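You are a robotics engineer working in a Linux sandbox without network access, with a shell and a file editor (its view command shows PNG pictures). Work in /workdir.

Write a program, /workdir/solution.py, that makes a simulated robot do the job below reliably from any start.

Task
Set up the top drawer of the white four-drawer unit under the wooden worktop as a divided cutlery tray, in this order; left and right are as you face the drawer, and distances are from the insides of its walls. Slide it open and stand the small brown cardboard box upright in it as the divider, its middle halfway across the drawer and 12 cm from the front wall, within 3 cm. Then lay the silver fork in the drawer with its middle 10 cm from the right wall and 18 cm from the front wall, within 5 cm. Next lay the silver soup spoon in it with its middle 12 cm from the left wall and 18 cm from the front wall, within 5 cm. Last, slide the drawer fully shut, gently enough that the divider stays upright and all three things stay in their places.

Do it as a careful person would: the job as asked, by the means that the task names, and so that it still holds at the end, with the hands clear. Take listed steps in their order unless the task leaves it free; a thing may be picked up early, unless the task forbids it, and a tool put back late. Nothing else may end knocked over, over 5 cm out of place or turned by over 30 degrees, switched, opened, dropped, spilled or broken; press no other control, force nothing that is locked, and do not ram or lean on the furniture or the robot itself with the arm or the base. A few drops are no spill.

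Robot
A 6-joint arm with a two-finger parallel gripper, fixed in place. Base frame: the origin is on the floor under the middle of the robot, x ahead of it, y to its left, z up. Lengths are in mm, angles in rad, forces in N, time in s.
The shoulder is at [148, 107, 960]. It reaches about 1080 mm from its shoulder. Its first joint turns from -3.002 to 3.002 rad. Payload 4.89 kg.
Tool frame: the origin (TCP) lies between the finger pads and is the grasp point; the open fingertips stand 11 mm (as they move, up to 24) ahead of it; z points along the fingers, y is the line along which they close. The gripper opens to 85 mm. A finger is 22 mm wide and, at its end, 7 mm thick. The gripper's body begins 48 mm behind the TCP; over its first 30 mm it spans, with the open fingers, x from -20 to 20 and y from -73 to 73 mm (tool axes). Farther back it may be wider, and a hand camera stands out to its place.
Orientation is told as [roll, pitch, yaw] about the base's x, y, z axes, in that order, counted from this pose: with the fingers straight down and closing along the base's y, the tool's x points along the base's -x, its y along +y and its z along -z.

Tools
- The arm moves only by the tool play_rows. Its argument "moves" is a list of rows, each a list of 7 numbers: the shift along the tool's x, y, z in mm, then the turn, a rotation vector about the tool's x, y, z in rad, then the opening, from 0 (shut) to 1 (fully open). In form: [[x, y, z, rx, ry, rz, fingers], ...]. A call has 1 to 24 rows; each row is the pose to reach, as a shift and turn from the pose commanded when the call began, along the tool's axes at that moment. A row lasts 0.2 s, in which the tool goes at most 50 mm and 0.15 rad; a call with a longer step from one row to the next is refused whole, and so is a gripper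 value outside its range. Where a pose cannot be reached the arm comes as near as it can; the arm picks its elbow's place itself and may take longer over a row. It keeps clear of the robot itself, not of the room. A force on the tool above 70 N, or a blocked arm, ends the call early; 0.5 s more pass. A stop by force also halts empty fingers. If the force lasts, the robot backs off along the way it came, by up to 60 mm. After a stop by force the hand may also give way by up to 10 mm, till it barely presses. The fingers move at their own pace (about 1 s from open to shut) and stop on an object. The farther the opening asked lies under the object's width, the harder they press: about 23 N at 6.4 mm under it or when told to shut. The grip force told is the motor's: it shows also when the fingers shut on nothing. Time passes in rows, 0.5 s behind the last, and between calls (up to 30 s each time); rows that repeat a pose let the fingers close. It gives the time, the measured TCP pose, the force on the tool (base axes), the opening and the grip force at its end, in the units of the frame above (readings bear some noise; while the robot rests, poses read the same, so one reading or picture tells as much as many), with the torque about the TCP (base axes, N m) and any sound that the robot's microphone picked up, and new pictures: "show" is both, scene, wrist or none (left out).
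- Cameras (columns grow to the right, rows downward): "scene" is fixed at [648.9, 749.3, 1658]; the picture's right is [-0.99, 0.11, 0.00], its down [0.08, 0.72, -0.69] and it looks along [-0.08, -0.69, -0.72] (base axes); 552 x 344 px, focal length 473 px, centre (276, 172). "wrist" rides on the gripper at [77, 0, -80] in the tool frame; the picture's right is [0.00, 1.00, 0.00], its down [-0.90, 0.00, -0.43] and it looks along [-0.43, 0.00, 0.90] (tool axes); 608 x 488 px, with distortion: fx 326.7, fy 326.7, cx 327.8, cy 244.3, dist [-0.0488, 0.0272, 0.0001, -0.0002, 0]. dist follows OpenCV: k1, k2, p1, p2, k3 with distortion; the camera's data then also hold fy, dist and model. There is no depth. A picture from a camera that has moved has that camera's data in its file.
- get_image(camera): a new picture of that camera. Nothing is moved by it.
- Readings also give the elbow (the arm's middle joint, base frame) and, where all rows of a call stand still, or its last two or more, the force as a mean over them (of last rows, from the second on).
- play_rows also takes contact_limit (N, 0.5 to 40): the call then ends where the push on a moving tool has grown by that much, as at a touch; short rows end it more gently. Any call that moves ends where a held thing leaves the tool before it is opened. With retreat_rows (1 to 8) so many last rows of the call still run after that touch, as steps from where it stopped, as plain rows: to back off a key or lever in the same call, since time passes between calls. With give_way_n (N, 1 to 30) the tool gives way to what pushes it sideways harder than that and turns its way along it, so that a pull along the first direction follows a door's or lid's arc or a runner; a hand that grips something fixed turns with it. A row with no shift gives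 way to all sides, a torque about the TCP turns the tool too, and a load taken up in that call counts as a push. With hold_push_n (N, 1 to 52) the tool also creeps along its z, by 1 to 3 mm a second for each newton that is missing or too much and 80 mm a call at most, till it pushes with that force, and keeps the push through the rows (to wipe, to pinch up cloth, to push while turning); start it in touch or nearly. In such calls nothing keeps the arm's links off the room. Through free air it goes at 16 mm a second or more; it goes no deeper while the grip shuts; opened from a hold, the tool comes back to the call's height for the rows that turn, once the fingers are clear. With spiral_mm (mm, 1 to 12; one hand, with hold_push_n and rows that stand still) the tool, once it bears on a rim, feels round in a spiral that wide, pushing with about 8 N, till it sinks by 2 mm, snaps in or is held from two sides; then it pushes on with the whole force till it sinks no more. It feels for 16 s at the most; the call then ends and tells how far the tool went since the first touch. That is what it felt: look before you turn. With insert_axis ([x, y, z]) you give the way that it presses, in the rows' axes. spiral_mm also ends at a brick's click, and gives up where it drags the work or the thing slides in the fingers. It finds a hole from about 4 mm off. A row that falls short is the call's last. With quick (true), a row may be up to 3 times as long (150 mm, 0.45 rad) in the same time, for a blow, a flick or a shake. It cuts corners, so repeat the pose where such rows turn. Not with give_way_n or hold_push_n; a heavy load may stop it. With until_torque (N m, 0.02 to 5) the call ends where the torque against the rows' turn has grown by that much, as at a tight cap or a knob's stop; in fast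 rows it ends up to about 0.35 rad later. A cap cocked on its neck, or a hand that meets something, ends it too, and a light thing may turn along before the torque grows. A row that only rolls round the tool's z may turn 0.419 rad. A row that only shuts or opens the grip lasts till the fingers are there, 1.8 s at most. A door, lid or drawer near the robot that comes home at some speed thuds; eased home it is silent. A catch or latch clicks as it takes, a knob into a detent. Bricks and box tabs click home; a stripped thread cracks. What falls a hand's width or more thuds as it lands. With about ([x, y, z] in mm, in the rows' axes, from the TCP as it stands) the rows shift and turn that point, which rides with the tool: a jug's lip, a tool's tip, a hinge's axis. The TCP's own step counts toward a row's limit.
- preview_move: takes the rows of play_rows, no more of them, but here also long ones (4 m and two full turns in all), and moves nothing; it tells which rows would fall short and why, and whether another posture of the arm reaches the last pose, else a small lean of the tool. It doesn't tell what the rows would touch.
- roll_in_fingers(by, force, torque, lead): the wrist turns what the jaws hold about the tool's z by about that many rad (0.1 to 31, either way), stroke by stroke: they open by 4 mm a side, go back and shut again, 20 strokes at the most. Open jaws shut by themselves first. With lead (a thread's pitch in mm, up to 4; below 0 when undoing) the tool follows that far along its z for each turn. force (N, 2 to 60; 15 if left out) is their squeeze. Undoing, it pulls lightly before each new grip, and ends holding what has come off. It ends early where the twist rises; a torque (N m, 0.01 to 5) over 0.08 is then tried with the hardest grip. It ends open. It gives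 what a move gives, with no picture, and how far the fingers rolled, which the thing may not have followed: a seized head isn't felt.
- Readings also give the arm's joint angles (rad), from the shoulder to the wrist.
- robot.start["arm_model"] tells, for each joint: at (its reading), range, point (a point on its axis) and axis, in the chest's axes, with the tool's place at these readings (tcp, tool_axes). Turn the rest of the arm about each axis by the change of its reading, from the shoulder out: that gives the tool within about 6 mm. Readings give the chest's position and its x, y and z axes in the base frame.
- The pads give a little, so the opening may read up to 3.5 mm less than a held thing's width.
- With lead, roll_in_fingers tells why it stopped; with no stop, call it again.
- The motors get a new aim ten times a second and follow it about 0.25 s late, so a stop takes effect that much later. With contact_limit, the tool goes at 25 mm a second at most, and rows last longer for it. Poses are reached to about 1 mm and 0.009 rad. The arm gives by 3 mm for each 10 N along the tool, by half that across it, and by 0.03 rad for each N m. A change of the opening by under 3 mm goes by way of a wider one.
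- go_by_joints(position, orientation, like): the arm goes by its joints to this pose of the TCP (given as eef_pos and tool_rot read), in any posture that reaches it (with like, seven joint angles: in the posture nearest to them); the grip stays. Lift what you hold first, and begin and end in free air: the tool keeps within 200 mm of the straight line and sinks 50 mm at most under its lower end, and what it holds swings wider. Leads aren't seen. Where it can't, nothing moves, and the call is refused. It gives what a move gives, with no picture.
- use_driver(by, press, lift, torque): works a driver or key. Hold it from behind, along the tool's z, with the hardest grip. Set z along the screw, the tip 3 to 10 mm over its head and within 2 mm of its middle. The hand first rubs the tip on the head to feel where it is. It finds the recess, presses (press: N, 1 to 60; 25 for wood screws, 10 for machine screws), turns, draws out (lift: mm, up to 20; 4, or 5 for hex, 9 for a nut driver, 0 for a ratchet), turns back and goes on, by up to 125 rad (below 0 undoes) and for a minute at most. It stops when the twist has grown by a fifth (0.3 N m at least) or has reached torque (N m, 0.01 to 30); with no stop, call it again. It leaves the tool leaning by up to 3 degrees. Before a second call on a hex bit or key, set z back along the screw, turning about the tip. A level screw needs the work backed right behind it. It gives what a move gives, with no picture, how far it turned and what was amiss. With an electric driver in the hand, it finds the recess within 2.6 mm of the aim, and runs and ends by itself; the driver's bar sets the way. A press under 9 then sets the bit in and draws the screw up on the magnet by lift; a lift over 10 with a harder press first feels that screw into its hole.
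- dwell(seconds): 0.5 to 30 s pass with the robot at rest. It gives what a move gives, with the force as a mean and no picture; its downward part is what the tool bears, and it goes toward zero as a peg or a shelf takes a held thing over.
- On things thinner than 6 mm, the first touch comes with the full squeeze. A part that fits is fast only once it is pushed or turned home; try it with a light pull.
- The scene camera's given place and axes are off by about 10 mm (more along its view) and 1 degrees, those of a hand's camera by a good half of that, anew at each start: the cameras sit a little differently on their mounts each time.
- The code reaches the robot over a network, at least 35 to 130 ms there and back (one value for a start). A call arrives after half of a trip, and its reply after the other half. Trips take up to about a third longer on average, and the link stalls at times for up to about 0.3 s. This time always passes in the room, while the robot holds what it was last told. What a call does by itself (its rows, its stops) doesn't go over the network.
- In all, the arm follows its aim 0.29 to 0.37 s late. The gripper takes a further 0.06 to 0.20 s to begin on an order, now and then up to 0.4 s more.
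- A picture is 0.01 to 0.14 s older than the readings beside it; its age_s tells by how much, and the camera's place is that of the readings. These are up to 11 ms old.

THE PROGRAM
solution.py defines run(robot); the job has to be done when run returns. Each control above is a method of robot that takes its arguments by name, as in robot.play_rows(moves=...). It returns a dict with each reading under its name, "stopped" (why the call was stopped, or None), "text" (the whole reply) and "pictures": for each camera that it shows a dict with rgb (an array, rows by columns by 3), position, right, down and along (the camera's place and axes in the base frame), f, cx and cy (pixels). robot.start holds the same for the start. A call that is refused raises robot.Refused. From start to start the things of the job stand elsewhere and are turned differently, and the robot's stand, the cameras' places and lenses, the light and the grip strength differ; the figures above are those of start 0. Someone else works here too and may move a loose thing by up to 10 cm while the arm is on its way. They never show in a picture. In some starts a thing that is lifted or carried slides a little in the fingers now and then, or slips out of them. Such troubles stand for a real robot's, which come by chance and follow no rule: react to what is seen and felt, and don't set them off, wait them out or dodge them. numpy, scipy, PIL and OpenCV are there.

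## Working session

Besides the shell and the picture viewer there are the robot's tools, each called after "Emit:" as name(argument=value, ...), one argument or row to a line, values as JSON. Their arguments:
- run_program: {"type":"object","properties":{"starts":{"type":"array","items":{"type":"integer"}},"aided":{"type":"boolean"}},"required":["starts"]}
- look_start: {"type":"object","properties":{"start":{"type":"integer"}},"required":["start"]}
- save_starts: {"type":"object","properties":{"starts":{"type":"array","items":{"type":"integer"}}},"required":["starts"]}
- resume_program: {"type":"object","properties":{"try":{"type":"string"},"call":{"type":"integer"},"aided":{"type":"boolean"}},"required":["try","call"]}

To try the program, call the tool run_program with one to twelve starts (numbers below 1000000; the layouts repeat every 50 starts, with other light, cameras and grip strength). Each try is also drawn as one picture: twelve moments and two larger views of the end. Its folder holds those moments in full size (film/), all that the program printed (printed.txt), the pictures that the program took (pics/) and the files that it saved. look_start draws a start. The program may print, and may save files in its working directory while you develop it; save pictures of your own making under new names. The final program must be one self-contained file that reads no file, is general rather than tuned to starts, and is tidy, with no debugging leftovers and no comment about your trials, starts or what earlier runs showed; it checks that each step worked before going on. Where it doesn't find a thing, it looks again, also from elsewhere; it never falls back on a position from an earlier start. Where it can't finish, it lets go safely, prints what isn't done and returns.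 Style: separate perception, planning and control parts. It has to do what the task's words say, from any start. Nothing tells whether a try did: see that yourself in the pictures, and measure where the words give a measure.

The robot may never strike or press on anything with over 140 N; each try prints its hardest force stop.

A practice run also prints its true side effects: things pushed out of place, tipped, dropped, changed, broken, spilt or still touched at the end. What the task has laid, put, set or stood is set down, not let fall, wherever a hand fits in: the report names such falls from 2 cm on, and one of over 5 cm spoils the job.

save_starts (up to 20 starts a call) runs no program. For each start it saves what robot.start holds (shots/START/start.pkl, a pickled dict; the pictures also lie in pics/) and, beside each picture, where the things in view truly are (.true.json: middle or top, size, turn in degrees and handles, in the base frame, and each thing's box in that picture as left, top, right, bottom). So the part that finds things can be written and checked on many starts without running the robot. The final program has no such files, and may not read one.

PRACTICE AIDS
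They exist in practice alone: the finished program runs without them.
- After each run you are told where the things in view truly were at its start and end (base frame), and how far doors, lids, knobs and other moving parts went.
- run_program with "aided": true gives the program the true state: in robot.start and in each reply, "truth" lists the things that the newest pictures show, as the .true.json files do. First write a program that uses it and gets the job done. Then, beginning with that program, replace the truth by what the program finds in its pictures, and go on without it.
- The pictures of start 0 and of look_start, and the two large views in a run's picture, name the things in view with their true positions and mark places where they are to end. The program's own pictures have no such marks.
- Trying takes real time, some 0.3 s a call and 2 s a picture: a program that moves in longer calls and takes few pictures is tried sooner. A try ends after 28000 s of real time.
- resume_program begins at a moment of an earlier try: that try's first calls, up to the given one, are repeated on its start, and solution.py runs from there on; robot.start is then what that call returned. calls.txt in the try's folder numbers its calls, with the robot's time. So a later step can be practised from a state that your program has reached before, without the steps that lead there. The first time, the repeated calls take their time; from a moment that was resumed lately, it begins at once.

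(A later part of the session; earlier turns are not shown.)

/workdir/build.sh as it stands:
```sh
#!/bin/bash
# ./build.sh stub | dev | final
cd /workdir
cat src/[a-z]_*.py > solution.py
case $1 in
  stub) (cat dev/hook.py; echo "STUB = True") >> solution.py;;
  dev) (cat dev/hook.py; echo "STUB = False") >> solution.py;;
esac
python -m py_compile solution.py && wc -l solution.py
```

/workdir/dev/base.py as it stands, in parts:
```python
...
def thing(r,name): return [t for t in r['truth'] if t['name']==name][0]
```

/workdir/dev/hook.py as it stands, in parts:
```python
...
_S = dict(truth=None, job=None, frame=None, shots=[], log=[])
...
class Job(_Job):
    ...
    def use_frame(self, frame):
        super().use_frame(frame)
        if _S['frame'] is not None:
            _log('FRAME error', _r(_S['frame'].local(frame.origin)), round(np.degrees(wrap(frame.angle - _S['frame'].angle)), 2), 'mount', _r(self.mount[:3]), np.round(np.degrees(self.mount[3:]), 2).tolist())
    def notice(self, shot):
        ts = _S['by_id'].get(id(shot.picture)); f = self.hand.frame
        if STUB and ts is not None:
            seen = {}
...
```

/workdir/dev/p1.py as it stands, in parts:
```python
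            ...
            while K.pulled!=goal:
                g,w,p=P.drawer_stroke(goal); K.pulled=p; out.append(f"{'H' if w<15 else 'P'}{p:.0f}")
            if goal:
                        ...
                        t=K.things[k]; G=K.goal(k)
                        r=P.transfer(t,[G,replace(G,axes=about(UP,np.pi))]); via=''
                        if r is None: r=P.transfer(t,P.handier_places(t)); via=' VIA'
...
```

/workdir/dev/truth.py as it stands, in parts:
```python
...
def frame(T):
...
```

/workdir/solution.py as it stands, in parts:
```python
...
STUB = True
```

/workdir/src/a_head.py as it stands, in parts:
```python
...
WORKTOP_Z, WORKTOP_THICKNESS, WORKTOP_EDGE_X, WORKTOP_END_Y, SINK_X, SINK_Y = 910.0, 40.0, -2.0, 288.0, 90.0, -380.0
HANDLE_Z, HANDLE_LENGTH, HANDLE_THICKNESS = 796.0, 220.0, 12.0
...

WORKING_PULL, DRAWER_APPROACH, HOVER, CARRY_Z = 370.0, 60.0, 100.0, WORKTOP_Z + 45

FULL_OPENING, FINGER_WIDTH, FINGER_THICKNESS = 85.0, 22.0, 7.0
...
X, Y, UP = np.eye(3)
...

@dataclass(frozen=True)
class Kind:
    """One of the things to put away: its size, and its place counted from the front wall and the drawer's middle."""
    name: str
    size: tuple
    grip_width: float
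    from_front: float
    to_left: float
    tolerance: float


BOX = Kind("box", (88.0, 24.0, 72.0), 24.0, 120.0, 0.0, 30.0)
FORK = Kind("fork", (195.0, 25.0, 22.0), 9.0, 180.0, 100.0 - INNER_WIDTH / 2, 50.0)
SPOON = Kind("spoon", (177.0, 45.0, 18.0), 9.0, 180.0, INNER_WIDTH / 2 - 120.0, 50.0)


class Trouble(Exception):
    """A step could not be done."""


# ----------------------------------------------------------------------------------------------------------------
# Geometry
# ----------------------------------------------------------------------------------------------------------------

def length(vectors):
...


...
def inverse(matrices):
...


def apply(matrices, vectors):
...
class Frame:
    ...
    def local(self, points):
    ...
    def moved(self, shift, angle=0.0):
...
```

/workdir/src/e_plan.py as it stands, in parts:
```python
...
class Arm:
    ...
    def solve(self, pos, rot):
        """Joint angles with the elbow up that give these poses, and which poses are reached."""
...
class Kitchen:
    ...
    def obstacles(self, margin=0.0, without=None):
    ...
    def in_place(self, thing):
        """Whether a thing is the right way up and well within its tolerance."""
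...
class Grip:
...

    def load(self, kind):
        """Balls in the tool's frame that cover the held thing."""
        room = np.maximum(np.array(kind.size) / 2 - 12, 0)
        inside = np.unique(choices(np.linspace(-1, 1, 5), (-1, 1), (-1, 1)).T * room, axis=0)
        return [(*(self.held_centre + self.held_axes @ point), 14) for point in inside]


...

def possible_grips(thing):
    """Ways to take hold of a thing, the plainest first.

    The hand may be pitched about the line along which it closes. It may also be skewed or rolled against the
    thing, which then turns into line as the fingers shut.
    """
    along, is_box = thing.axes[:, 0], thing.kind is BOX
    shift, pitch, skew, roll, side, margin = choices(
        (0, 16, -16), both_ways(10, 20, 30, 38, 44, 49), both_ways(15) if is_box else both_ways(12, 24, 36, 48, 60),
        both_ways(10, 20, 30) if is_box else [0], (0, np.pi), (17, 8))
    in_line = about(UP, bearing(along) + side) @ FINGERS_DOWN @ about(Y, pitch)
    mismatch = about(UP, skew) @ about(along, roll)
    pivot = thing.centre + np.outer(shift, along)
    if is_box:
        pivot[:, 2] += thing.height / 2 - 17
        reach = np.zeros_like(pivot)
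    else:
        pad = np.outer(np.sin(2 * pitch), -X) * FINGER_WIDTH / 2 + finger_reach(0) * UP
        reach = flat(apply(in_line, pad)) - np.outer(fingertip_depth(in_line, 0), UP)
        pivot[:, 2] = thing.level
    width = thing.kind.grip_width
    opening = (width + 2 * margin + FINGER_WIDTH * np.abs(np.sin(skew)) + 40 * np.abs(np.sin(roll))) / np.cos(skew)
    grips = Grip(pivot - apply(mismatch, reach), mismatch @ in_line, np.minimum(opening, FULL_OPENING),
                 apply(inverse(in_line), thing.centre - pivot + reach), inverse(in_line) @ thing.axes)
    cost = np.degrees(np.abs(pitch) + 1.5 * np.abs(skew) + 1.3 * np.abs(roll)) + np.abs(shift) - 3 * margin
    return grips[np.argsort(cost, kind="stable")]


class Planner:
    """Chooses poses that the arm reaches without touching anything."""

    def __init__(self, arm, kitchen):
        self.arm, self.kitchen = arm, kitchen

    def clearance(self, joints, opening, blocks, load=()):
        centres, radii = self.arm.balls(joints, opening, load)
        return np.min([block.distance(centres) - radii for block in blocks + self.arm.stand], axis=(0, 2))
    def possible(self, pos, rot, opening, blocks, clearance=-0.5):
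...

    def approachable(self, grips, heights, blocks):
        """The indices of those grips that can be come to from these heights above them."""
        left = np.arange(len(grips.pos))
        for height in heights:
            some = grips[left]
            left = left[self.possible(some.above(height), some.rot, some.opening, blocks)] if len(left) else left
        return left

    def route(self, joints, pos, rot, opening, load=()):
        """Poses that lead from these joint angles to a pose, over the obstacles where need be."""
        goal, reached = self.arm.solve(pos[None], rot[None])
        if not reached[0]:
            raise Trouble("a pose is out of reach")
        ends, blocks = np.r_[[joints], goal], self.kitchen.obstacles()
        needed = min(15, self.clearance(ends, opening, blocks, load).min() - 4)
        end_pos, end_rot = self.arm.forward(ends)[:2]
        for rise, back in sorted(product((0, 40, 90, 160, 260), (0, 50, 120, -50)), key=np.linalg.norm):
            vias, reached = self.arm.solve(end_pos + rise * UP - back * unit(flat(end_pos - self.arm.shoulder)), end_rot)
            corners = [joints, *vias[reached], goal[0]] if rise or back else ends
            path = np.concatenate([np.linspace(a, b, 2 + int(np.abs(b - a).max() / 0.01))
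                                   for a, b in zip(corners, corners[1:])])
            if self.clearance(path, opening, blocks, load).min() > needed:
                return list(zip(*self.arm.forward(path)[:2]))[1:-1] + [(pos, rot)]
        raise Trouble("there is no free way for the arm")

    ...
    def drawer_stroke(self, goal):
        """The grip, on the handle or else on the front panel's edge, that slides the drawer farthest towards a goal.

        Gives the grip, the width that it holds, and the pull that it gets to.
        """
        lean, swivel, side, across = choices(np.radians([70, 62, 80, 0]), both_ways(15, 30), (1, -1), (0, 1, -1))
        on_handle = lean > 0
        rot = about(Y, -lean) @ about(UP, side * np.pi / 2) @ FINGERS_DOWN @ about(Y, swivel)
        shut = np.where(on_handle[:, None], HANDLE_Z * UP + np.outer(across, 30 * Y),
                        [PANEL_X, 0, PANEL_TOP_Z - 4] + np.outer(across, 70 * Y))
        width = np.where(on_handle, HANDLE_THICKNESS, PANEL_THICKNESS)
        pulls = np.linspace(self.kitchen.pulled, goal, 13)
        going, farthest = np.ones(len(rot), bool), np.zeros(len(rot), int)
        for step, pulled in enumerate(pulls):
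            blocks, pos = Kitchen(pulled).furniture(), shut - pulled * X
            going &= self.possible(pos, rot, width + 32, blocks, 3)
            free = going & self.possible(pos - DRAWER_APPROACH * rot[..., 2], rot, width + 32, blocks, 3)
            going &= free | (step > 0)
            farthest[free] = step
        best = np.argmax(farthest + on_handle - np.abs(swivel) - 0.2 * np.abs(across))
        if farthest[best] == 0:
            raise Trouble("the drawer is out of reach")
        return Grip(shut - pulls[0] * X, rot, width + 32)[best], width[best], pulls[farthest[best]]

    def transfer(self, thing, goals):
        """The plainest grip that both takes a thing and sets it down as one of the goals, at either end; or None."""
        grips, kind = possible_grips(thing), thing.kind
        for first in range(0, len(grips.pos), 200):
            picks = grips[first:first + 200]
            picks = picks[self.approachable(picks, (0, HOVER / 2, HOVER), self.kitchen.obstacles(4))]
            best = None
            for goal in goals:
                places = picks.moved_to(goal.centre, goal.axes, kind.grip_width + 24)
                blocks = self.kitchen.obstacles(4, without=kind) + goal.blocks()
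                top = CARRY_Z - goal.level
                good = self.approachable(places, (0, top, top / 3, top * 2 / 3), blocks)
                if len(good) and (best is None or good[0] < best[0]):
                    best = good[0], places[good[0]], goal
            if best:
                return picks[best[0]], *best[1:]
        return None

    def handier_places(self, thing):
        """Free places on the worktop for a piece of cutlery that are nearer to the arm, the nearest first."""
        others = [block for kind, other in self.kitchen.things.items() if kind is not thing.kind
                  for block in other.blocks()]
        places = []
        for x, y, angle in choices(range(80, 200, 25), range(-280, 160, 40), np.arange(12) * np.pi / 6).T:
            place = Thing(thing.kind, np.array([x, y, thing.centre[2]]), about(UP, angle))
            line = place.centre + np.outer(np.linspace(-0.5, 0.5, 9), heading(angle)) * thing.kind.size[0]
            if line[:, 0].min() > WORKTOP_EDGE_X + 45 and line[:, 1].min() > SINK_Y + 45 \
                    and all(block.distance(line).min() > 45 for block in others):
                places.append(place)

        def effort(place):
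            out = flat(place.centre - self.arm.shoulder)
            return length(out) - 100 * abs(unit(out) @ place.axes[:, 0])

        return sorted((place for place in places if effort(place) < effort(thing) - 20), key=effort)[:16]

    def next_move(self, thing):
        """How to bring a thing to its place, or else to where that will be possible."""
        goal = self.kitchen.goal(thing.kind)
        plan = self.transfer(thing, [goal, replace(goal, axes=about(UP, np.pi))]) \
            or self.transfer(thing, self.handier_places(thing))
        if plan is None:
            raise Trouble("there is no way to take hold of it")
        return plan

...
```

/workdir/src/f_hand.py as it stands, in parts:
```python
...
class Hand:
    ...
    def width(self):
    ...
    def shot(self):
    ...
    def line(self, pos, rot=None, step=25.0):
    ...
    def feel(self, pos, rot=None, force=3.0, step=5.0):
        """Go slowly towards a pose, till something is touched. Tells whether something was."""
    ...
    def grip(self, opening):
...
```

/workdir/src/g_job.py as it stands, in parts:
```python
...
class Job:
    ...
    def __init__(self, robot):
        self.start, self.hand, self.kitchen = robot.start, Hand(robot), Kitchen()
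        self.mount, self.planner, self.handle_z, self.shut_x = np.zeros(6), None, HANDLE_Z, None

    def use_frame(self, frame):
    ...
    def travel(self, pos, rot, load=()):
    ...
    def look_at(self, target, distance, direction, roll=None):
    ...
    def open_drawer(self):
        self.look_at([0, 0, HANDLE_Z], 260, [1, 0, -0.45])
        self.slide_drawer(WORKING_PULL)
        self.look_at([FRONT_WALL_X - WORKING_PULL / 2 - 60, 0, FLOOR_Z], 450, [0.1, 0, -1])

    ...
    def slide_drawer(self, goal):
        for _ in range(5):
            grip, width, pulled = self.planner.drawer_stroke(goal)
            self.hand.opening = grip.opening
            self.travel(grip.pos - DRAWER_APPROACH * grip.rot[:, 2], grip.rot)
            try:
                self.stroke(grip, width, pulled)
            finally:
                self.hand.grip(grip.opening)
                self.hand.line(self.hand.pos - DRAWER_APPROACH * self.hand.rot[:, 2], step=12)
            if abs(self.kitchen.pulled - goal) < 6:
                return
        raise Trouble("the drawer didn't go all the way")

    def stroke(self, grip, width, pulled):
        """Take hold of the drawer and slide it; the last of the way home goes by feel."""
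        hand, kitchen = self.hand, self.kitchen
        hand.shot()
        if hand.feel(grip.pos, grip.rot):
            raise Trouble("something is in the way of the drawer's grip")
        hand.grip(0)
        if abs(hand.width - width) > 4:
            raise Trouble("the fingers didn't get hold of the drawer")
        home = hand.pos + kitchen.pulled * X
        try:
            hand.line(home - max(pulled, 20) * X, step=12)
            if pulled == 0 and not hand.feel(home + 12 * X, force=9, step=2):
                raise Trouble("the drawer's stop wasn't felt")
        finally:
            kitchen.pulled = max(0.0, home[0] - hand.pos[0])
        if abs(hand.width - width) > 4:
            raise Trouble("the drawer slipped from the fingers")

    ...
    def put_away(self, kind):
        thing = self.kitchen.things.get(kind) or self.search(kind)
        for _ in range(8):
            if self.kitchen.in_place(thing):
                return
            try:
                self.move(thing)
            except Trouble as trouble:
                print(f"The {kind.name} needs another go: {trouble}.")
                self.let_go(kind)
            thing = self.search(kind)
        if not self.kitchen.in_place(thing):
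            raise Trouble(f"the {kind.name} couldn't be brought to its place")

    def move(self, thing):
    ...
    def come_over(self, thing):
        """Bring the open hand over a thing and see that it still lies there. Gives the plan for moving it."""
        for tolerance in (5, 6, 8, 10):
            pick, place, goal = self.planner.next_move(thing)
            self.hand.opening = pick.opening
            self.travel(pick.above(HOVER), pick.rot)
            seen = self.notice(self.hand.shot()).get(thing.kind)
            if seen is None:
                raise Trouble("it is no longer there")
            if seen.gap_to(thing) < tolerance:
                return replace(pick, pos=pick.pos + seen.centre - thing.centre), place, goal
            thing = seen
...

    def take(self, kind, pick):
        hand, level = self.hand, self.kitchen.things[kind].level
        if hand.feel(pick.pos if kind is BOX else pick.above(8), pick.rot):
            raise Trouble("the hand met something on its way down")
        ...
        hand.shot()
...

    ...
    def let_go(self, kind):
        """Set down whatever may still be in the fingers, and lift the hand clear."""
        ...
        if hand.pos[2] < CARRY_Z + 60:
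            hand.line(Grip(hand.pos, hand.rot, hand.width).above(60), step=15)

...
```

```bash
cd /workdir; python - <<'E'
p='/workdir/src/e_plan.py'; s=open(p).read()
old=s[s.index("@dataclass\nclass Grip:"):s.index("    def load(self, kind):")]
new='''@dataclass
class Grip:
    """One pose of the tool at a thing, or a batch of them."""
    pos: np.ndarray
    rot: np.ndarray
    opening: np.ndarray       # of the fingers, as they come and go
    way: np.ndarray           # the hand's step for each mm of height, as it comes and goes
    held_centre: np.ndarray   # the thing's pose in the tool's frame, once the fingers are shut
    held_axes: np.ndarray
    cost: np.ndarray

    def __getitem__(self, index):
        return Grip(*(part[index] for part in vars(self).values()))

    def above(self, height):
        return self.pos + self.way * height

    def moved_to(self, thing):
        """The same grip when the held thing has been lowered into another pose."""
        rot = thing.axes @ inverse(self.held_axes)
        return replace(self, pos=thing.centre - apply(rot, self.held_centre), rot=rot, way=0 * self.way + UP,
                       opening=0 * self.opening + thing.kind.grip_width + 24)

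'''
s=s.replace(old,new)
old=s[s.index("    grips = Grip(pivot - apply"):s.index("class Planner:")]
new='''    rot = mismatch @ in_line
    cost = np.degrees(np.abs(pitch) + 1.5 * np.abs(skew) + 1.3 * np.abs(roll)) + np.abs(shift) - 3 * margin
    return Grip(pivot - apply(mismatch, reach), rot, np.minimum(opening, FULL_OPENING), way_out(rot),
                apply(inverse(in_line), thing.centre - pivot + reach), inverse(in_line) @ thing.axes,
                cost)[np.argsort(cost)]


'''
s=s.replace(old,new)
s=s.replace('''def possible_grips(thing):''','''def way_out(rot):
    """The step for each mm of height of a hand that rises and draws back along its fingers."""
    way = UP - rot[..., 2]
    return way / way[..., 2:]


def possible_grips(thing):''')
old=s[s.index("    def approachable("):s.index("    def route(")]
new='''    def approachable(self, grips, heights, blocks):
        """Which of the grips can be come to through these heights above them."""
        good = np.ones(len(grips.pos), bool)
        for height in heights:
            if good.any():
                some = grips[good]
                good[good] = self.possible(some.above(height), some.rot, some.opening, blocks)
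        return good

'''
s=s.replace(old,new)
s=s.replace("product((0, 40, 90, 160, 260), (0, 50, 120, -50))","product((0, 20, 45, 90, 160, 260), (0, 50, 120, -50))")
s=s.replace('''        Gives the grip, the width that it holds, and the pull that it gets to.''','''        Gives the tool's pose, the width that it holds, and the pull that it gets to.''')
s=s.replace("return Grip(shut - pulls[0] * X, rot, width + 32)[best], width[best], pulls[farthest[best]]","return shut[best] - pulls[0] * X, rot[best], width[best], pulls[farthest[best]]")
s=s.replace("width + 32","width + DRAWER_PLAY")
old=s[s.index("    def transfer("):s.index("    def handier_places(")]
new='''    def transfer(self, joints, thing, goals):
        """The plainest way to take a thing and set it down as one of the goals: (pick, place, goal), or None."""
        grips, plans = possible_grips(thing), []
        for first in range(0, len(grips.pos), 200):
            picks = grips[first:first + 200]
            picks = picks[self.approachable(picks, (0, HOVER / 2, HOVER), self.kitchen.obstacles(4))]
            for rank, goal in enumerate(goals):
                blocks, top = self.kitchen.obstacles(4, without=thing.kind) + goal.blocks(), CARRY_Z - goal.level
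                good = picks[self.approachable(picks.moved_to(goal), (0, top, top / 3, top * 2 / 3), blocks)]
                if len(good.pos):
                    taking, leaving = (self.arm.solve(grip.pos, grip.rot)[0] for grip in (good, good.moved_to(goal)))
                    cost = good.cost + 8 * length(leaving - taking) + 2 * length(taking - joints) + rank
                    plans.append((cost.min(), good[cost.argmin()], goal))
            if plans:
                _, pick, goal = min(plans, key=lambda plan: plan[0])
                return pick, pick.moved_to(goal), goal
        return None

'''
s=s.replace(old,new)
s=s.replace("def next_move(self, thing):","def next_move(self, joints, thing):").replace("self.transfer(thing,","self.transfer(joints, thing,")
open(p,'w').write(s)

p='/workdir/src/a_head.py'; s=open(p).read()
s=s.replace("WORKING_PULL, DRAWER_APPROACH, HOVER, CARRY_Z = 370.0, 60.0, 100.0, WORKTOP_Z + 45","WORKING_PULL, DRAWER_APPROACH, DRAWER_PLAY = 370.0, 60.0, 32.0\nHOVER, CARRY_Z = 100.0, WORKTOP_Z + 45")
open(p,'w').write(s)

p='/workdir/src/g_job.py'; s=open(p).read()
old=s[s.index("            grip, width, pulled = self.planner.drawer_stroke"):s.index("        hand.grip(0)\n        if abs(hand.width - width)")]
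new='''            pos, rot, width, pulled = self.planner.drawer_stroke(goal)
            self.hand.opening = width + DRAWER_PLAY
            self.travel(pos - DRAWER_APPROACH * rot[:, 2], rot)
            try:
                self.stroke(pos, rot, width, pulled)
            finally:
                self.hand.grip(width + DRAWER_PLAY)
                self.hand.line(self.hand.pos - DRAWER_APPROACH * rot[:, 2], step=12)
            if abs(self.kitchen.pulled - goal) < 6:
                return
        raise Trouble("the drawer didn't go all the way")

    def stroke(self, pos, rot, width, pulled):
        """Take hold of the drawer and slide it; the last of the way home goes by feel."""
        hand, kitchen = self.hand, self.kitchen
        hand.shot()
        if hand.feel(pos, rot):
            raise Trouble("something is in the way of the drawer's grip")
'''
s=s.replace(old,new)
s=s.replace("next_move(thing)","next_move(self.hand.joints, thing)")
s=s.replace("hand.line(Grip(hand.pos, hand.rot, hand.width).above(60), step=15)","hand.line(hand.pos + 60 * way_out(hand.rot), step=15)")
s=s.replace('''        if hand.feel(pick.pos if kind is BOX''','''        if hand.feel(pick.above(45), pick.rot):
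            raise Trouble("the hand met something on its way down")
        hand.shot()
        if hand.feel(pick.pos if kind is BOX''')
s=s.replace('''            if self.kitchen.in_place(thing):
                return
            try:
                self.move(thing)
            except''','''            if kind in self.laid and self.kitchen.in_place(thing):
                return
            try:
                self.move(thing)
                self.laid.add(kind)
            except''').replace('''                self.let_go(kind)''','''                self.laid.discard(kind)
                self.let_go(kind)''')
s=s.replace("self.mount, self.planner, self.handle_z, self.shut_x = np.zeros(6), None, HANDLE_Z, None","self.mount, self.planner, self.laid = np.zeros(6), None, set()")
s=s.replace('''        self.look_at([0, 0, HANDLE_Z], 260, [1, 0, -0.45])
''','''        self.look_at([0, 0, HANDLE_Z], 260, [1, 0, -0.45])
        self.look_at([0, 0, HANDLE_Z], 200, [1, 0, -1.0], 0.0)
''')
open(p,'w').write(s)
p='/workdir/dev/hook.py'; s=open(p).read()
s=s.replace('''np.round(np.degrees(self.mount[3:]), 2).tolist())
''','''np.round(np.degrees(self.mount[3:]), 2).tolist())
            if STUB and self.mount.any():
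                super().use_frame(frame.moved(-Y * _S['frame'].local(frame.origin)[1]))
''')
open(p,'w').write(s)
p='/workdir/dev/p1.py'; s=open(p).read()
s=s.replace("g,w,p=P.drawer_stroke","_,_,w,p=P.drawer_stroke").replace("P.transfer(t,","P.transfer(P.arm.rest,t,")
open(p,'w').write(s)
E
./build.sh stub; cd dev; python p1.py 5 8 12 27 30 43 49
```

```text
1111 solution.py
5 H370 [box lean10 roll0 skew0 w58] [fork lean0 roll0 skew0 w43] [spoon lean49 roll0 skew24 w57 VIA] [spoon lean0 roll0 skew0 w43] H0 4s
8 H370 [box lean30 roll30 skew0 w78] [fork lean38 roll0 skew48 w85] [spoon lean20 roll0 skew0 w43] H0 2s
12 H370 [box lean20 roll20 skew0 w72] [fork lean49 roll0 skew60 w85 VIA] [fork lean20 roll0 skew0 w43] [spoon lean10 roll0 skew0 w43] H0 3s
27 H370 [box lean0 roll0 skew0 w58] [fork lean0 roll0 skew0 w43] [spoon lean49 roll0 skew24 w57 VIA] [spoon lean0 roll0 skew0 w43] H0 4s
30 H370 [box lean10 roll10 skew0 w65] [fork lean38 roll0 skew24 w57] [spoon lean44 roll0 skew48 w85 VIA] [spoon lean30 roll0 skew0 w43] H0 4s
43 H370 [box lean0 roll0 skew0 w58] [fork lean0 roll0 skew0 w43] [spoon lean38 roll0 skew60 w85] H0 3s
49 H370 [box lean10 roll0 skew0 w58] [fork lean30 roll0 skew0 w43] [spoon lean49 roll0 skew60 w85 VIA] [spoon lean10 roll0 skew0 w43] H0 3s
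```

Emit:
run_program(
  starts=[0,2,5,8,16,20,27,28,30,36,43,49],
  aided=true,
)

```text
start 0: the program ran to its end; ended at 200 s after 103 calls; force stops 0; side effects: none; picture: runs/011_start0/film.png
truly, at the start (base frame, mm): top drawer middle [1017.0, -181.0, 778.0], slid to 0.0 (shut 0.0, open 475.0); stock cube box middle [840.0, -151.0, 946.0], turned -135.0 degrees; fork middle [916.0, -102.0, 921.0], turned -45.0 degrees; soup spoon middle [867.0, -360.0, 919.0], turned -139.0 degrees
truly, at the end (base frame, mm): top drawer middle [1017.0, -181.0, 778.0], slid to 0.0 (shut 0.0, open 475.0); second drawer middle [1017.0, -181.0, 635.0], slid to 0.0 (shut 0.0, open 475.0); kettle switch middle [1157.0, -177.0, 948.0], turned to 0.0 degrees (shut 0.0, open 14.0); third drawer middle [1017.0, -181.0, 491.0], slid to 0.0 (shut 0.0, open 475.0)
truly, parts that move: top drawer slides from 0 (shut) to 475 (open) mm: 0 at the start, 0 to 370.6 on the way, 0 at the end; kettle switch turns from 0 (shut) to 14 (open) degrees: 0 at the start, 0 to 0 on the way, 0 at the end; second drawer slides from 0 (shut) to 475 (open) mm: 0 at the start, 0 to 0 on the way, 0 at the end; third drawer slides from 0 (shut) to 475 (open) mm: 0 at the start, 0 to 0 on the way, 0 at the end
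The cutlery tray is set up and the drawer is shut.

start 2: the program ran to its end; ended at 214 s after 114 calls; force stops 0; side effects: none; picture: runs/011_start2/film.png
truly, at the start (base frame, mm): top drawer middle [805.0, -464.0, 778.0], slid to 0.0 (shut 0.0, open 475.0); stock cube box middle [652.0, -543.0, 946.0], turned -135.0 degrees; fork middle [723.0, -445.0, 921.0], turned 139.0 degrees; soup spoon middle [608.0, -684.0, 919.0], turned 131.0 degrees
truly, at the end (base frame, mm): top drawer middle [805.0, -464.0, 778.0], slid to 0.0 (shut 0.0, open 475.0); second drawer middle [805.0, -464.0, 635.0], slid to 0.0 (shut 0.0, open 475.0); kettle switch middle [945.0, -460.0, 948.0], turned to 0.0 degrees (shut 0.0, open 14.0); third drawer middle [805.0, -464.0, 491.0], slid to 0.0 (shut 0.0, open 475.0)
truly, parts that move: top drawer slides from 0 (shut) to 475 (open) mm: 0 at the start, 0 to 365.9 on the way, 0 at the end; kettle switch turns from 0 (shut) to 14 (open) degrees: 0 at the start, 0 to 0 on the way, 0 at the end; kettle lid turns from 0 (shut) to 82 (open) degrees: -0 at the start, -0 to -0 on the way, -0 at the end; second drawer slides from 0 (shut) to 475 (open) mm: 0 at the start, 0 to 0 on the way, 0 at the end; third drawer slides from 0 (shut) to 475 (open) mm: 0 at the start, 0 to 0 on the way, 0 at the end; tap spout turns from 0 (shut) to 60 (open) degrees: 0 at the start, 0 to 0 on the way, 0 at the end
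The cutlery tray is set up and the drawer is shut.

start 5: the program ran to its end; ended at 284 s after 144 calls; force stops 0; side effects: none; picture: runs/011_start5/film.png
truly, at the start (base frame, mm): top drawer middle [997.0, -159.0, 778.0], slid to 0.0 (shut 0.0, open 475.0); stock cube box middle [860.0, -329.0, 946.0], turned -90.0 degrees; fork middle [819.0, -173.0, 921.0], turned -30.0 degrees; soup spoon middle [984.0, -400.0, 919.0], turned 80.0 degrees
truly, at the end (base frame, mm): top drawer middle [997.0, -159.0, 778.0], slid to 0.0 (shut 0.0, open 475.0); second drawer middle [997.0, -159.0, 635.0], slid to 0.0 (shut 0.0, open 475.0); kettle switch middle [1093.0, -57.0, 948.0], turned to 0.0 degrees (shut 0.0, open 14.0); third drawer middle [997.0, -159.0, 491.0], slid to 0.0 (shut 0.0, open 475.0)
truly, parts that move: top drawer slides from 0 (shut) to 475 (open) mm: 0 at the start, 0 to 369.9 on the way, 0 at the end; kettle switch turns from 0 (shut) to 14 (open) degrees: 0 at the start, 0 to 0 on the way, 0 at the end; kettle lid turns from 0 (shut) to 82 (open) degrees: -0 at the start, -0 to -0 on the way, -0 at the end; second drawer slides from 0 (shut) to 475 (open) mm: 0 at the start, 0 to 0 on the way, 0 at the end; third drawer slides from 0 (shut) to 475 (open) mm: 0 at the start, 0 to 0 on the way, 0 at the end
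The spoon needs another go: it isn't properly in the fingers.
The spoon needs another go: it isn't properly in the fingers.
The spoon needs another go: it isn't properly in the fingers.
The cutlery tray is set up and the drawer is shut.

start 8: the program ran to its end; ended at 277 s after 137 calls; force stops 0; side effects: none; picture: runs/011_start8/film.png
truly, at the start (base frame, mm): top drawer middle [1017.0, -605.0, 778.0], slid to 0.0 (shut 0.0, open 475.0); stock cube box middle [861.0, -550.0, 946.0], turned -135.0 degrees; fork middle [935.0, -541.0, 921.0], turned -132.0 degrees; soup spoon middle [680.0, -701.0, 919.0], turned 140.0 degrees
truly, at the end (base frame, mm): top drawer middle [1017.0, -605.0, 778.0], slid to 0.0 (shut 0.0, open 475.0); second drawer middle [1017.0, -605.0, 635.0], slid to 0.0 (shut 0.0, open 475.0); kettle switch middle [1157.0, -601.0, 948.0], turned to 0.0 degrees (shut 0.0, open 14.0); third drawer middle [1017.0, -605.0, 491.0], slid to 0.0 (shut 0.0, open 475.0)
truly, parts that move: top drawer slides from 0 (shut) to 475 (open) mm: 0 at the start, 0 to 368.5 on the way, 0 at the end; kettle switch turns from 0 (shut) to 14 (open) degrees: 0 at the start, 0 to 0 on the way, 0 at the end; kettle lid turns from 0 (shut) to 82 (open) degrees: -0 at the start, -0 to -0 on the way, -0 at the end; second drawer slides from 0 (shut) to 475 (open) mm: 0 at the start, 0 to 0 on the way, 0 at the end; third drawer slides from 0 (shut) to 475 (open) mm: 0 at the start, 0 to 0 on the way, 0 at the end
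Stopped: the drawer didn't go all the way. Not done: shutting the drawer.

start 16: the program ran to its end; ended at 221 s after 107 calls; force stops 0; side effects: counter u1 drawer4 is still touched; picture: runs/011_start16/film.png
truly, at the start (base frame, mm): top drawer middle [734.0, -747.0, 778.0], slid to 0.0 (shut 0.0, open 475.0); stock cube box middle [566.0, -831.0, 946.0], turned -135.0 degrees; fork middle [583.0, -643.0, 921.0], turned -157.0 degrees; soup spoon middle [418.0, -811.0, 919.0], turned 119.0 degrees
truly, at the end (base frame, mm): top drawer middle [600.0, -612.0, 778.0], slid to 190.0 (shut 0.0, open 475.0); stock cube box middle [560.0, -573.0, 795.0], turned 135.0 degrees; fork middle [517.0, -703.0, 770.0], turned 135.0 degrees; soup spoon middle [676.0, -541.0, 769.0], turned 134.0 degrees
truly, parts that move: top drawer slides from 0 (shut) to 475 (open) mm: 0 at the start, 0 to 370.9 on the way, 190 at the end; kettle switch turns from 0 (shut) to 14 (open) degrees: 0 at the start, 0 to 0 on the way, 0 at the end; second drawer slides from 0 (shut) to 475 (open) mm: 0 at the start, 0 to 0 on the way, 0 at the end; third drawer slides from 0 (shut) to 475 (open) mm: 0 at the start, 0 to 0 on the way, 0 at the end
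Stopped: a move was cut short (stopped in row 13: the held thing left the tool; the commanded pose is now the measured one). Not done: shutting the drawer.

start 20: the program ran to its end; ended at 306 s after 155 calls; force stops 0; side effects: none; picture: runs/011_start20/film.png
truly, at the start (base frame, mm): top drawer middle [982.0, -570.0, 778.0], slid to 0.0 (shut 0.0, open 475.0); stock cube box middle [813.0, -645.0, 946.0], turned -135.0 degrees; fork middle [891.0, -524.0, 921.0], turned 137.0 degrees; soup spoon middle [657.0, -696.0, 919.0], turned -167.0 degrees
truly, at the end (base frame, mm): top drawer middle [982.0, -570.0, 778.0], slid to 0.0 (shut 0.0, open 475.0); second drawer middle [982.0, -570.0, 635.0], slid to 0.0 (shut 0.0, open 475.0); kettle switch middle [1122.0, -566.0, 948.0], turned to 0.0 degrees (shut 0.0, open 14.0); third drawer middle [982.0, -570.0, 491.0], slid to 0.0 (shut 0.0, open 475.0)
truly, parts that move: top drawer slides from 0 (shut) to 475 (open) mm: 0 at the start, 0 to 369.7 on the way, 0 at the end; kettle switch turns from 0 (shut) to 14 (open) degrees: 0 at the start, 0 to 0 on the way, 0 at the end; kettle lid turns from 0 (shut) to 82 (open) degrees: -0 at the start, -0 to -0 on the way, -0 at the end; second drawer slides from 0 (shut) to 475 (open) mm: 0 at the start, 0 to 0 on the way, 0 at the end; third drawer slides from 0 (shut) to 475 (open) mm: 0 at the start, 0 to 0 on the way, 0 at the end
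The fork needs another go: a move was cut short (stopped in row 8: the held thing left the tool; the commanded pose is now the measured one).
The fork needs another go: it isn't properly in the fingers.
The spoon needs another go: it isn't properly in the fingers.
The cutlery tray is set up and the drawer is shut.

start 27: the program ran to its end; ended at 47 s after 22 calls; force stops 0; side effects: none; picture: runs/011_start27/film.png
truly, at the start (base frame, mm): top drawer middle [897.0, -259.0, 778.0], slid to 0.0 (shut 0.0, open 475.0); stock cube box middle [730.0, -440.0, 946.0], turned -90.0 degrees; fork middle [851.0, -281.0, 921.0], turned -82.0 degrees; soup spoon middle [953.0, -484.0, 919.0], turned 45.0 degrees
truly, at the end (base frame, mm): top drawer middle [567.0, -259.0, 778.0], slid to 330.1 (shut 0.0, open 475.0); stock cube box middle [730.0, -440.0, 946.0], turned -90.0 degrees; top drawer inside top [633.0, -259.0, 760.0], turned -90.0 degrees; fork middle [851.0, -281.0, 921.0], turned -82.0 degrees; soup spoon middle [953.0, -484.0, 919.0], turned 45.0 degrees
truly, parts that move: top drawer slides from 0 (shut) to 475 (open) mm: 0 at the start, 0 to 330.1 on the way, 330.1 at the end; kettle switch turns from 0 (shut) to 14 (open) degrees: 0 at the start, 0 to 0 on the way, 0 at the end; kettle lid turns from 0 (shut) to 82 (open) degrees: -0 at the start, -0 to -0 on the way, -0 at the end; second drawer slides from 0 (shut) to 475 (open) mm: 0 at the start, 0 to 0 on the way, 0 at the end; third drawer slides from 0 (shut) to 475 (open) mm: 0 at the start, 0 to 0 on the way, 0 at the end
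Stopped: the arm fell short of a pose. Not done: opening the drawer, standing the box in it, laying the fork in it, laying the spoon in it, checking the tray, shutting the drawer.

start 28: the program ran to its end; ended at 222 s after 112 calls; force stops 0; side effects: none; picture: runs/011_start28/film.png
truly, at the start (base frame, mm): top drawer middle [997.0, 41.0, 778.0], slid to 0.0 (shut 0.0, open 475.0); stock cube box middle [864.0, -137.0, 946.0], turned -90.0 degrees; fork middle [972.0, 8.0, 921.0], turned 179.0 degrees; soup spoon middle [982.0, -220.0, 919.0], turned 122.0 degrees
truly, at the end (base frame, mm): top drawer middle [997.0, 41.0, 778.0], slid to 0.0 (shut 0.0, open 475.0); second drawer middle [997.0, 41.0, 635.0], slid to 0.0 (shut 0.0, open 475.0); kettle switch middle [1093.0, 142.0, 948.0], turned to 0.0 degrees (shut 0.0, open 14.0); third drawer middle [997.0, 41.0, 491.0], slid to 0.0 (shut 0.0, open 475.0)
truly, parts that move: top drawer slides from 0 (shut) to 475 (open) mm: 0 at the start, 0 to 370.6 on the way, 0 at the end; kettle switch turns from 0 (shut) to 14 (open) degrees: 0 at the start, 0 to 0 on the way, 0 at the end; kettle lid turns from 0 (shut) to 82 (open) degrees: -0 at the start, -0 to -0 on the way, -0 at the end; second drawer slides from 0 (shut) to 475 (open) mm: 0 at the start, 0 to 0 on the way, 0 at the end; third drawer slides from 0 (shut) to 475 (open) mm: 0 at the start, 0 to 0 on the way, 0 at the end
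The cutlery tray is set up and the drawer is shut.

start 30: the program ran to its end; ended at 303 s after 158 calls; force stops 0; side effects: none; picture: runs/011_start30/film.png
truly, at the start (base frame, mm): top drawer middle [1147.0, 241.0, 778.0], slid to 0.0 (shut 0.0, open 475.0); stock cube box middle [962.0, 36.0, 946.0], turned -90.0 degrees; fork middle [1058.0, 217.0, 921.0], turned -107.0 degrees; soup spoon middle [1070.0, -1.0, 919.0], turned 94.0 degrees
truly, at the end (base frame, mm): top drawer middle [1147.0, 241.0, 778.0], slid to -0.0 (shut 0.0, open 475.0); second drawer middle [1147.0, 241.0, 635.0], slid to 0.0 (shut 0.0, open 475.0); kettle switch middle [1243.0, 343.0, 948.0], turned to 0.0 degrees (shut 0.0, open 14.0); third drawer middle [1147.0, 241.0, 491.0], slid to 0.0 (shut 0.0, open 475.0)
truly, parts that move: top drawer slides from 0 (shut) to 475 (open) mm: 0 at the start, 0 to 370.2 on the way, -0 at the end; kettle switch turns from 0 (shut) to 14 (open) degrees: 0 at the start, 0 to 0 on the way, 0 at the end; kettle lid turns from 0 (shut) to 82 (open) degrees: -0 at the start, -0 to -0 on the way, -0 at the end; second drawer slides from 0 (shut) to 475 (open) mm: 0 at the start, 0 to 0 on the way, 0 at the end; third drawer slides from 0 (shut) to 475 (open) mm: 0 at the start, 0 to 0 on the way, 0 at the end
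The spoon needs another go: it isn't properly in the fingers.
The spoon needs another go: it isn't properly in the fingers.
The spoon needs another go: it isn't properly in the fingers.
The spoon needs another go: it isn't properly in the fingers.
The cutlery tray is set up and the drawer is shut.

start 36: the program ran to its end; ended at 217 s after 128 calls; force stops 0; side effects: stock cubes tipped; picture: runs/011_start36/film.png
truly, at the start (base frame, mm): top drawer middle [1047.0, -9.0, 778.0], slid to 0.0 (shut 0.0, open 475.0); stock cube box middle [892.0, -69.0, 946.0], turned -90.0 degrees; fork middle [977.0, -53.0, 921.0], turned -101.0 degrees; soup spoon middle [879.0, -324.0, 920.0], turned -67.0 degrees
truly, at the end (base frame, mm): top drawer middle [680.0, -9.0, 778.0], slid to 366.7 (shut 0.0, open 475.0); stock cube box middle [621.0, 44.0, 771.0], turned 180.0 degrees; top drawer inside top [746.0, -9.0, 760.0], turned -90.0 degrees; fork middle [977.0, -53.0, 921.0], turned -101.0 degrees; soup spoon middle [879.0, -324.0, 920.0], turned -67.0 degrees
truly, parts that move: top drawer slides from 0 (shut) to 475 (open) mm: 0 at the start, 0 to 366.7 on the way, 366.7 at the end; kettle switch turns from 0 (shut) to 14 (open) degrees: 0 at the start, 0 to 0 on the way, 0 at the end; kettle lid turns from 0 (shut) to 82 (open) degrees: -0 at the start, -0 to -0 on the way, -0 at the end; second drawer slides from 0 (shut) to 475 (open) mm: 0 at the start, 0 to 0 on the way, 0 at the end; third drawer slides from 0 (shut) to 475 (open) mm: 0 at the start, 0 to 0 on the way, 0 at the end
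The box needs another go: it isn't properly in the fingers.
The box needs another go: it isn't properly in the fingers.
The box needs another go: it isn't properly in the fingers.
The box needs another go: it isn't properly in the fingers.
The box needs another go: it isn't properly in the fingers.
The box needs another go: it isn't properly in the fingers.
The box needs another go: it isn't properly in the fingers.
The box needs another go: it isn't properly in the fingers.
Stopped: the box couldn't be brought to its place. Not done: standing the box in it, laying the fork in it, laying the spoon in it, checking the tray, shutting the drawer.

start 43: the program ran to its end; ended at 249 s after 120 calls; force stops 0; side effects: none; picture: runs/011_start43/film.png
truly, at the start (base frame, mm): top drawer middle [947.0, 491.0, 778.0], slid to 0.0 (shut 0.0, open 475.0); stock cube box middle [780.0, 280.0, 946.0], turned -90.0 degrees; fork middle [741.0, 443.0, 921.0], turned -118.0 degrees; soup spoon middle [1073.0, 256.0, 919.0], turned 86.0 degrees
truly, at the end (base frame, mm): top drawer middle [947.0, 491.0, 778.0], slid to 0.0 (shut 0.0, open 475.0); second drawer middle [947.0, 491.0, 635.0], slid to 0.0 (shut 0.0, open 475.0); kettle switch middle [1044.0, 592.0, 948.0], turned to 0.0 degrees (shut 0.0, open 14.0); third drawer middle [947.0, 491.0, 491.0], slid to 0.0 (shut 0.0, open 475.0)
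truly, parts that move: top drawer slides from 0 (shut) to 475 (open) mm: 0 at the start, 0 to 368.4 on the way, 0 at the end; kettle switch turns from 0 (shut) to 14 (open) degrees: 0 at the start, 0 to 0 on the way, 0 at the end; kettle lid turns from 0 (shut) to 82 (open) degrees: -0 at the start, -0 to -0 on the way, -0 at the end; second drawer slides from 0 (shut) to 475 (open) mm: 0 at the start, 0 to 0 on the way, 0 at the end; third drawer slides from 0 (shut) to 475 (open) mm: 0 at the start, 0 to 0 on the way, 0 at the end
The spoon needs another go: it isn't properly in the fingers.
The cutlery tray is set up and the drawer is shut.

start 49: the program ran to its end; ended at 295 s after 153 calls; force stops 0; side effects: none; picture: runs/011_start49/film.png
truly, at the start (base frame, mm): top drawer middle [1047.0, 241.0, 778.0], slid to 0.0 (shut 0.0, open 475.0); stock cube box middle [902.0, 132.0, 946.0], turned -90.0 degrees; fork middle [1036.0, 241.0, 921.0], turned -132.0 degrees; soup spoon middle [1089.0, -11.0, 919.0], turned -97.0 degrees
truly, at the end (base frame, mm): top drawer middle [1047.0, 241.0, 778.0], slid to 0.0 (shut 0.0, open 475.0); second drawer middle [1047.0, 241.0, 635.0], slid to 0.0 (shut 0.0, open 475.0); kettle switch middle [1143.0, 343.0, 948.0], turned to 0.0 degrees (shut 0.0, open 14.0); third drawer middle [1047.0, 241.0, 491.0], slid to 0.0 (shut 0.0, open 475.0)
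truly, parts that move: top drawer slides from 0 (shut) to 475 (open) mm: 0 at the start, 0 to 369.5 on the way, 0 at the end; kettle switch turns from 0 (shut) to 14 (open) degrees: 0 at the start, 0 to 0 on the way, 0 at the end; kettle lid turns from 0 (shut) to 82 (open) degrees: -0 at the start, -0 to -0 on the way, -0 at the end; second drawer slides from 0 (shut) to 475 (open) mm: 0 at the start, 0 to 0 on the way, 0 at the end; third drawer slides from 0 (shut) to 475 (open) mm: 0 at the start, 0 to 0 on the way, 0 at the end
The box needs another go: a move was cut short (stopped in row 7: the held thing left the tool; the commanded pose is now the measured one).
The box needs another go: it isn't properly in the fingers.
The cutlery tray is set up and the drawer is shut.
```

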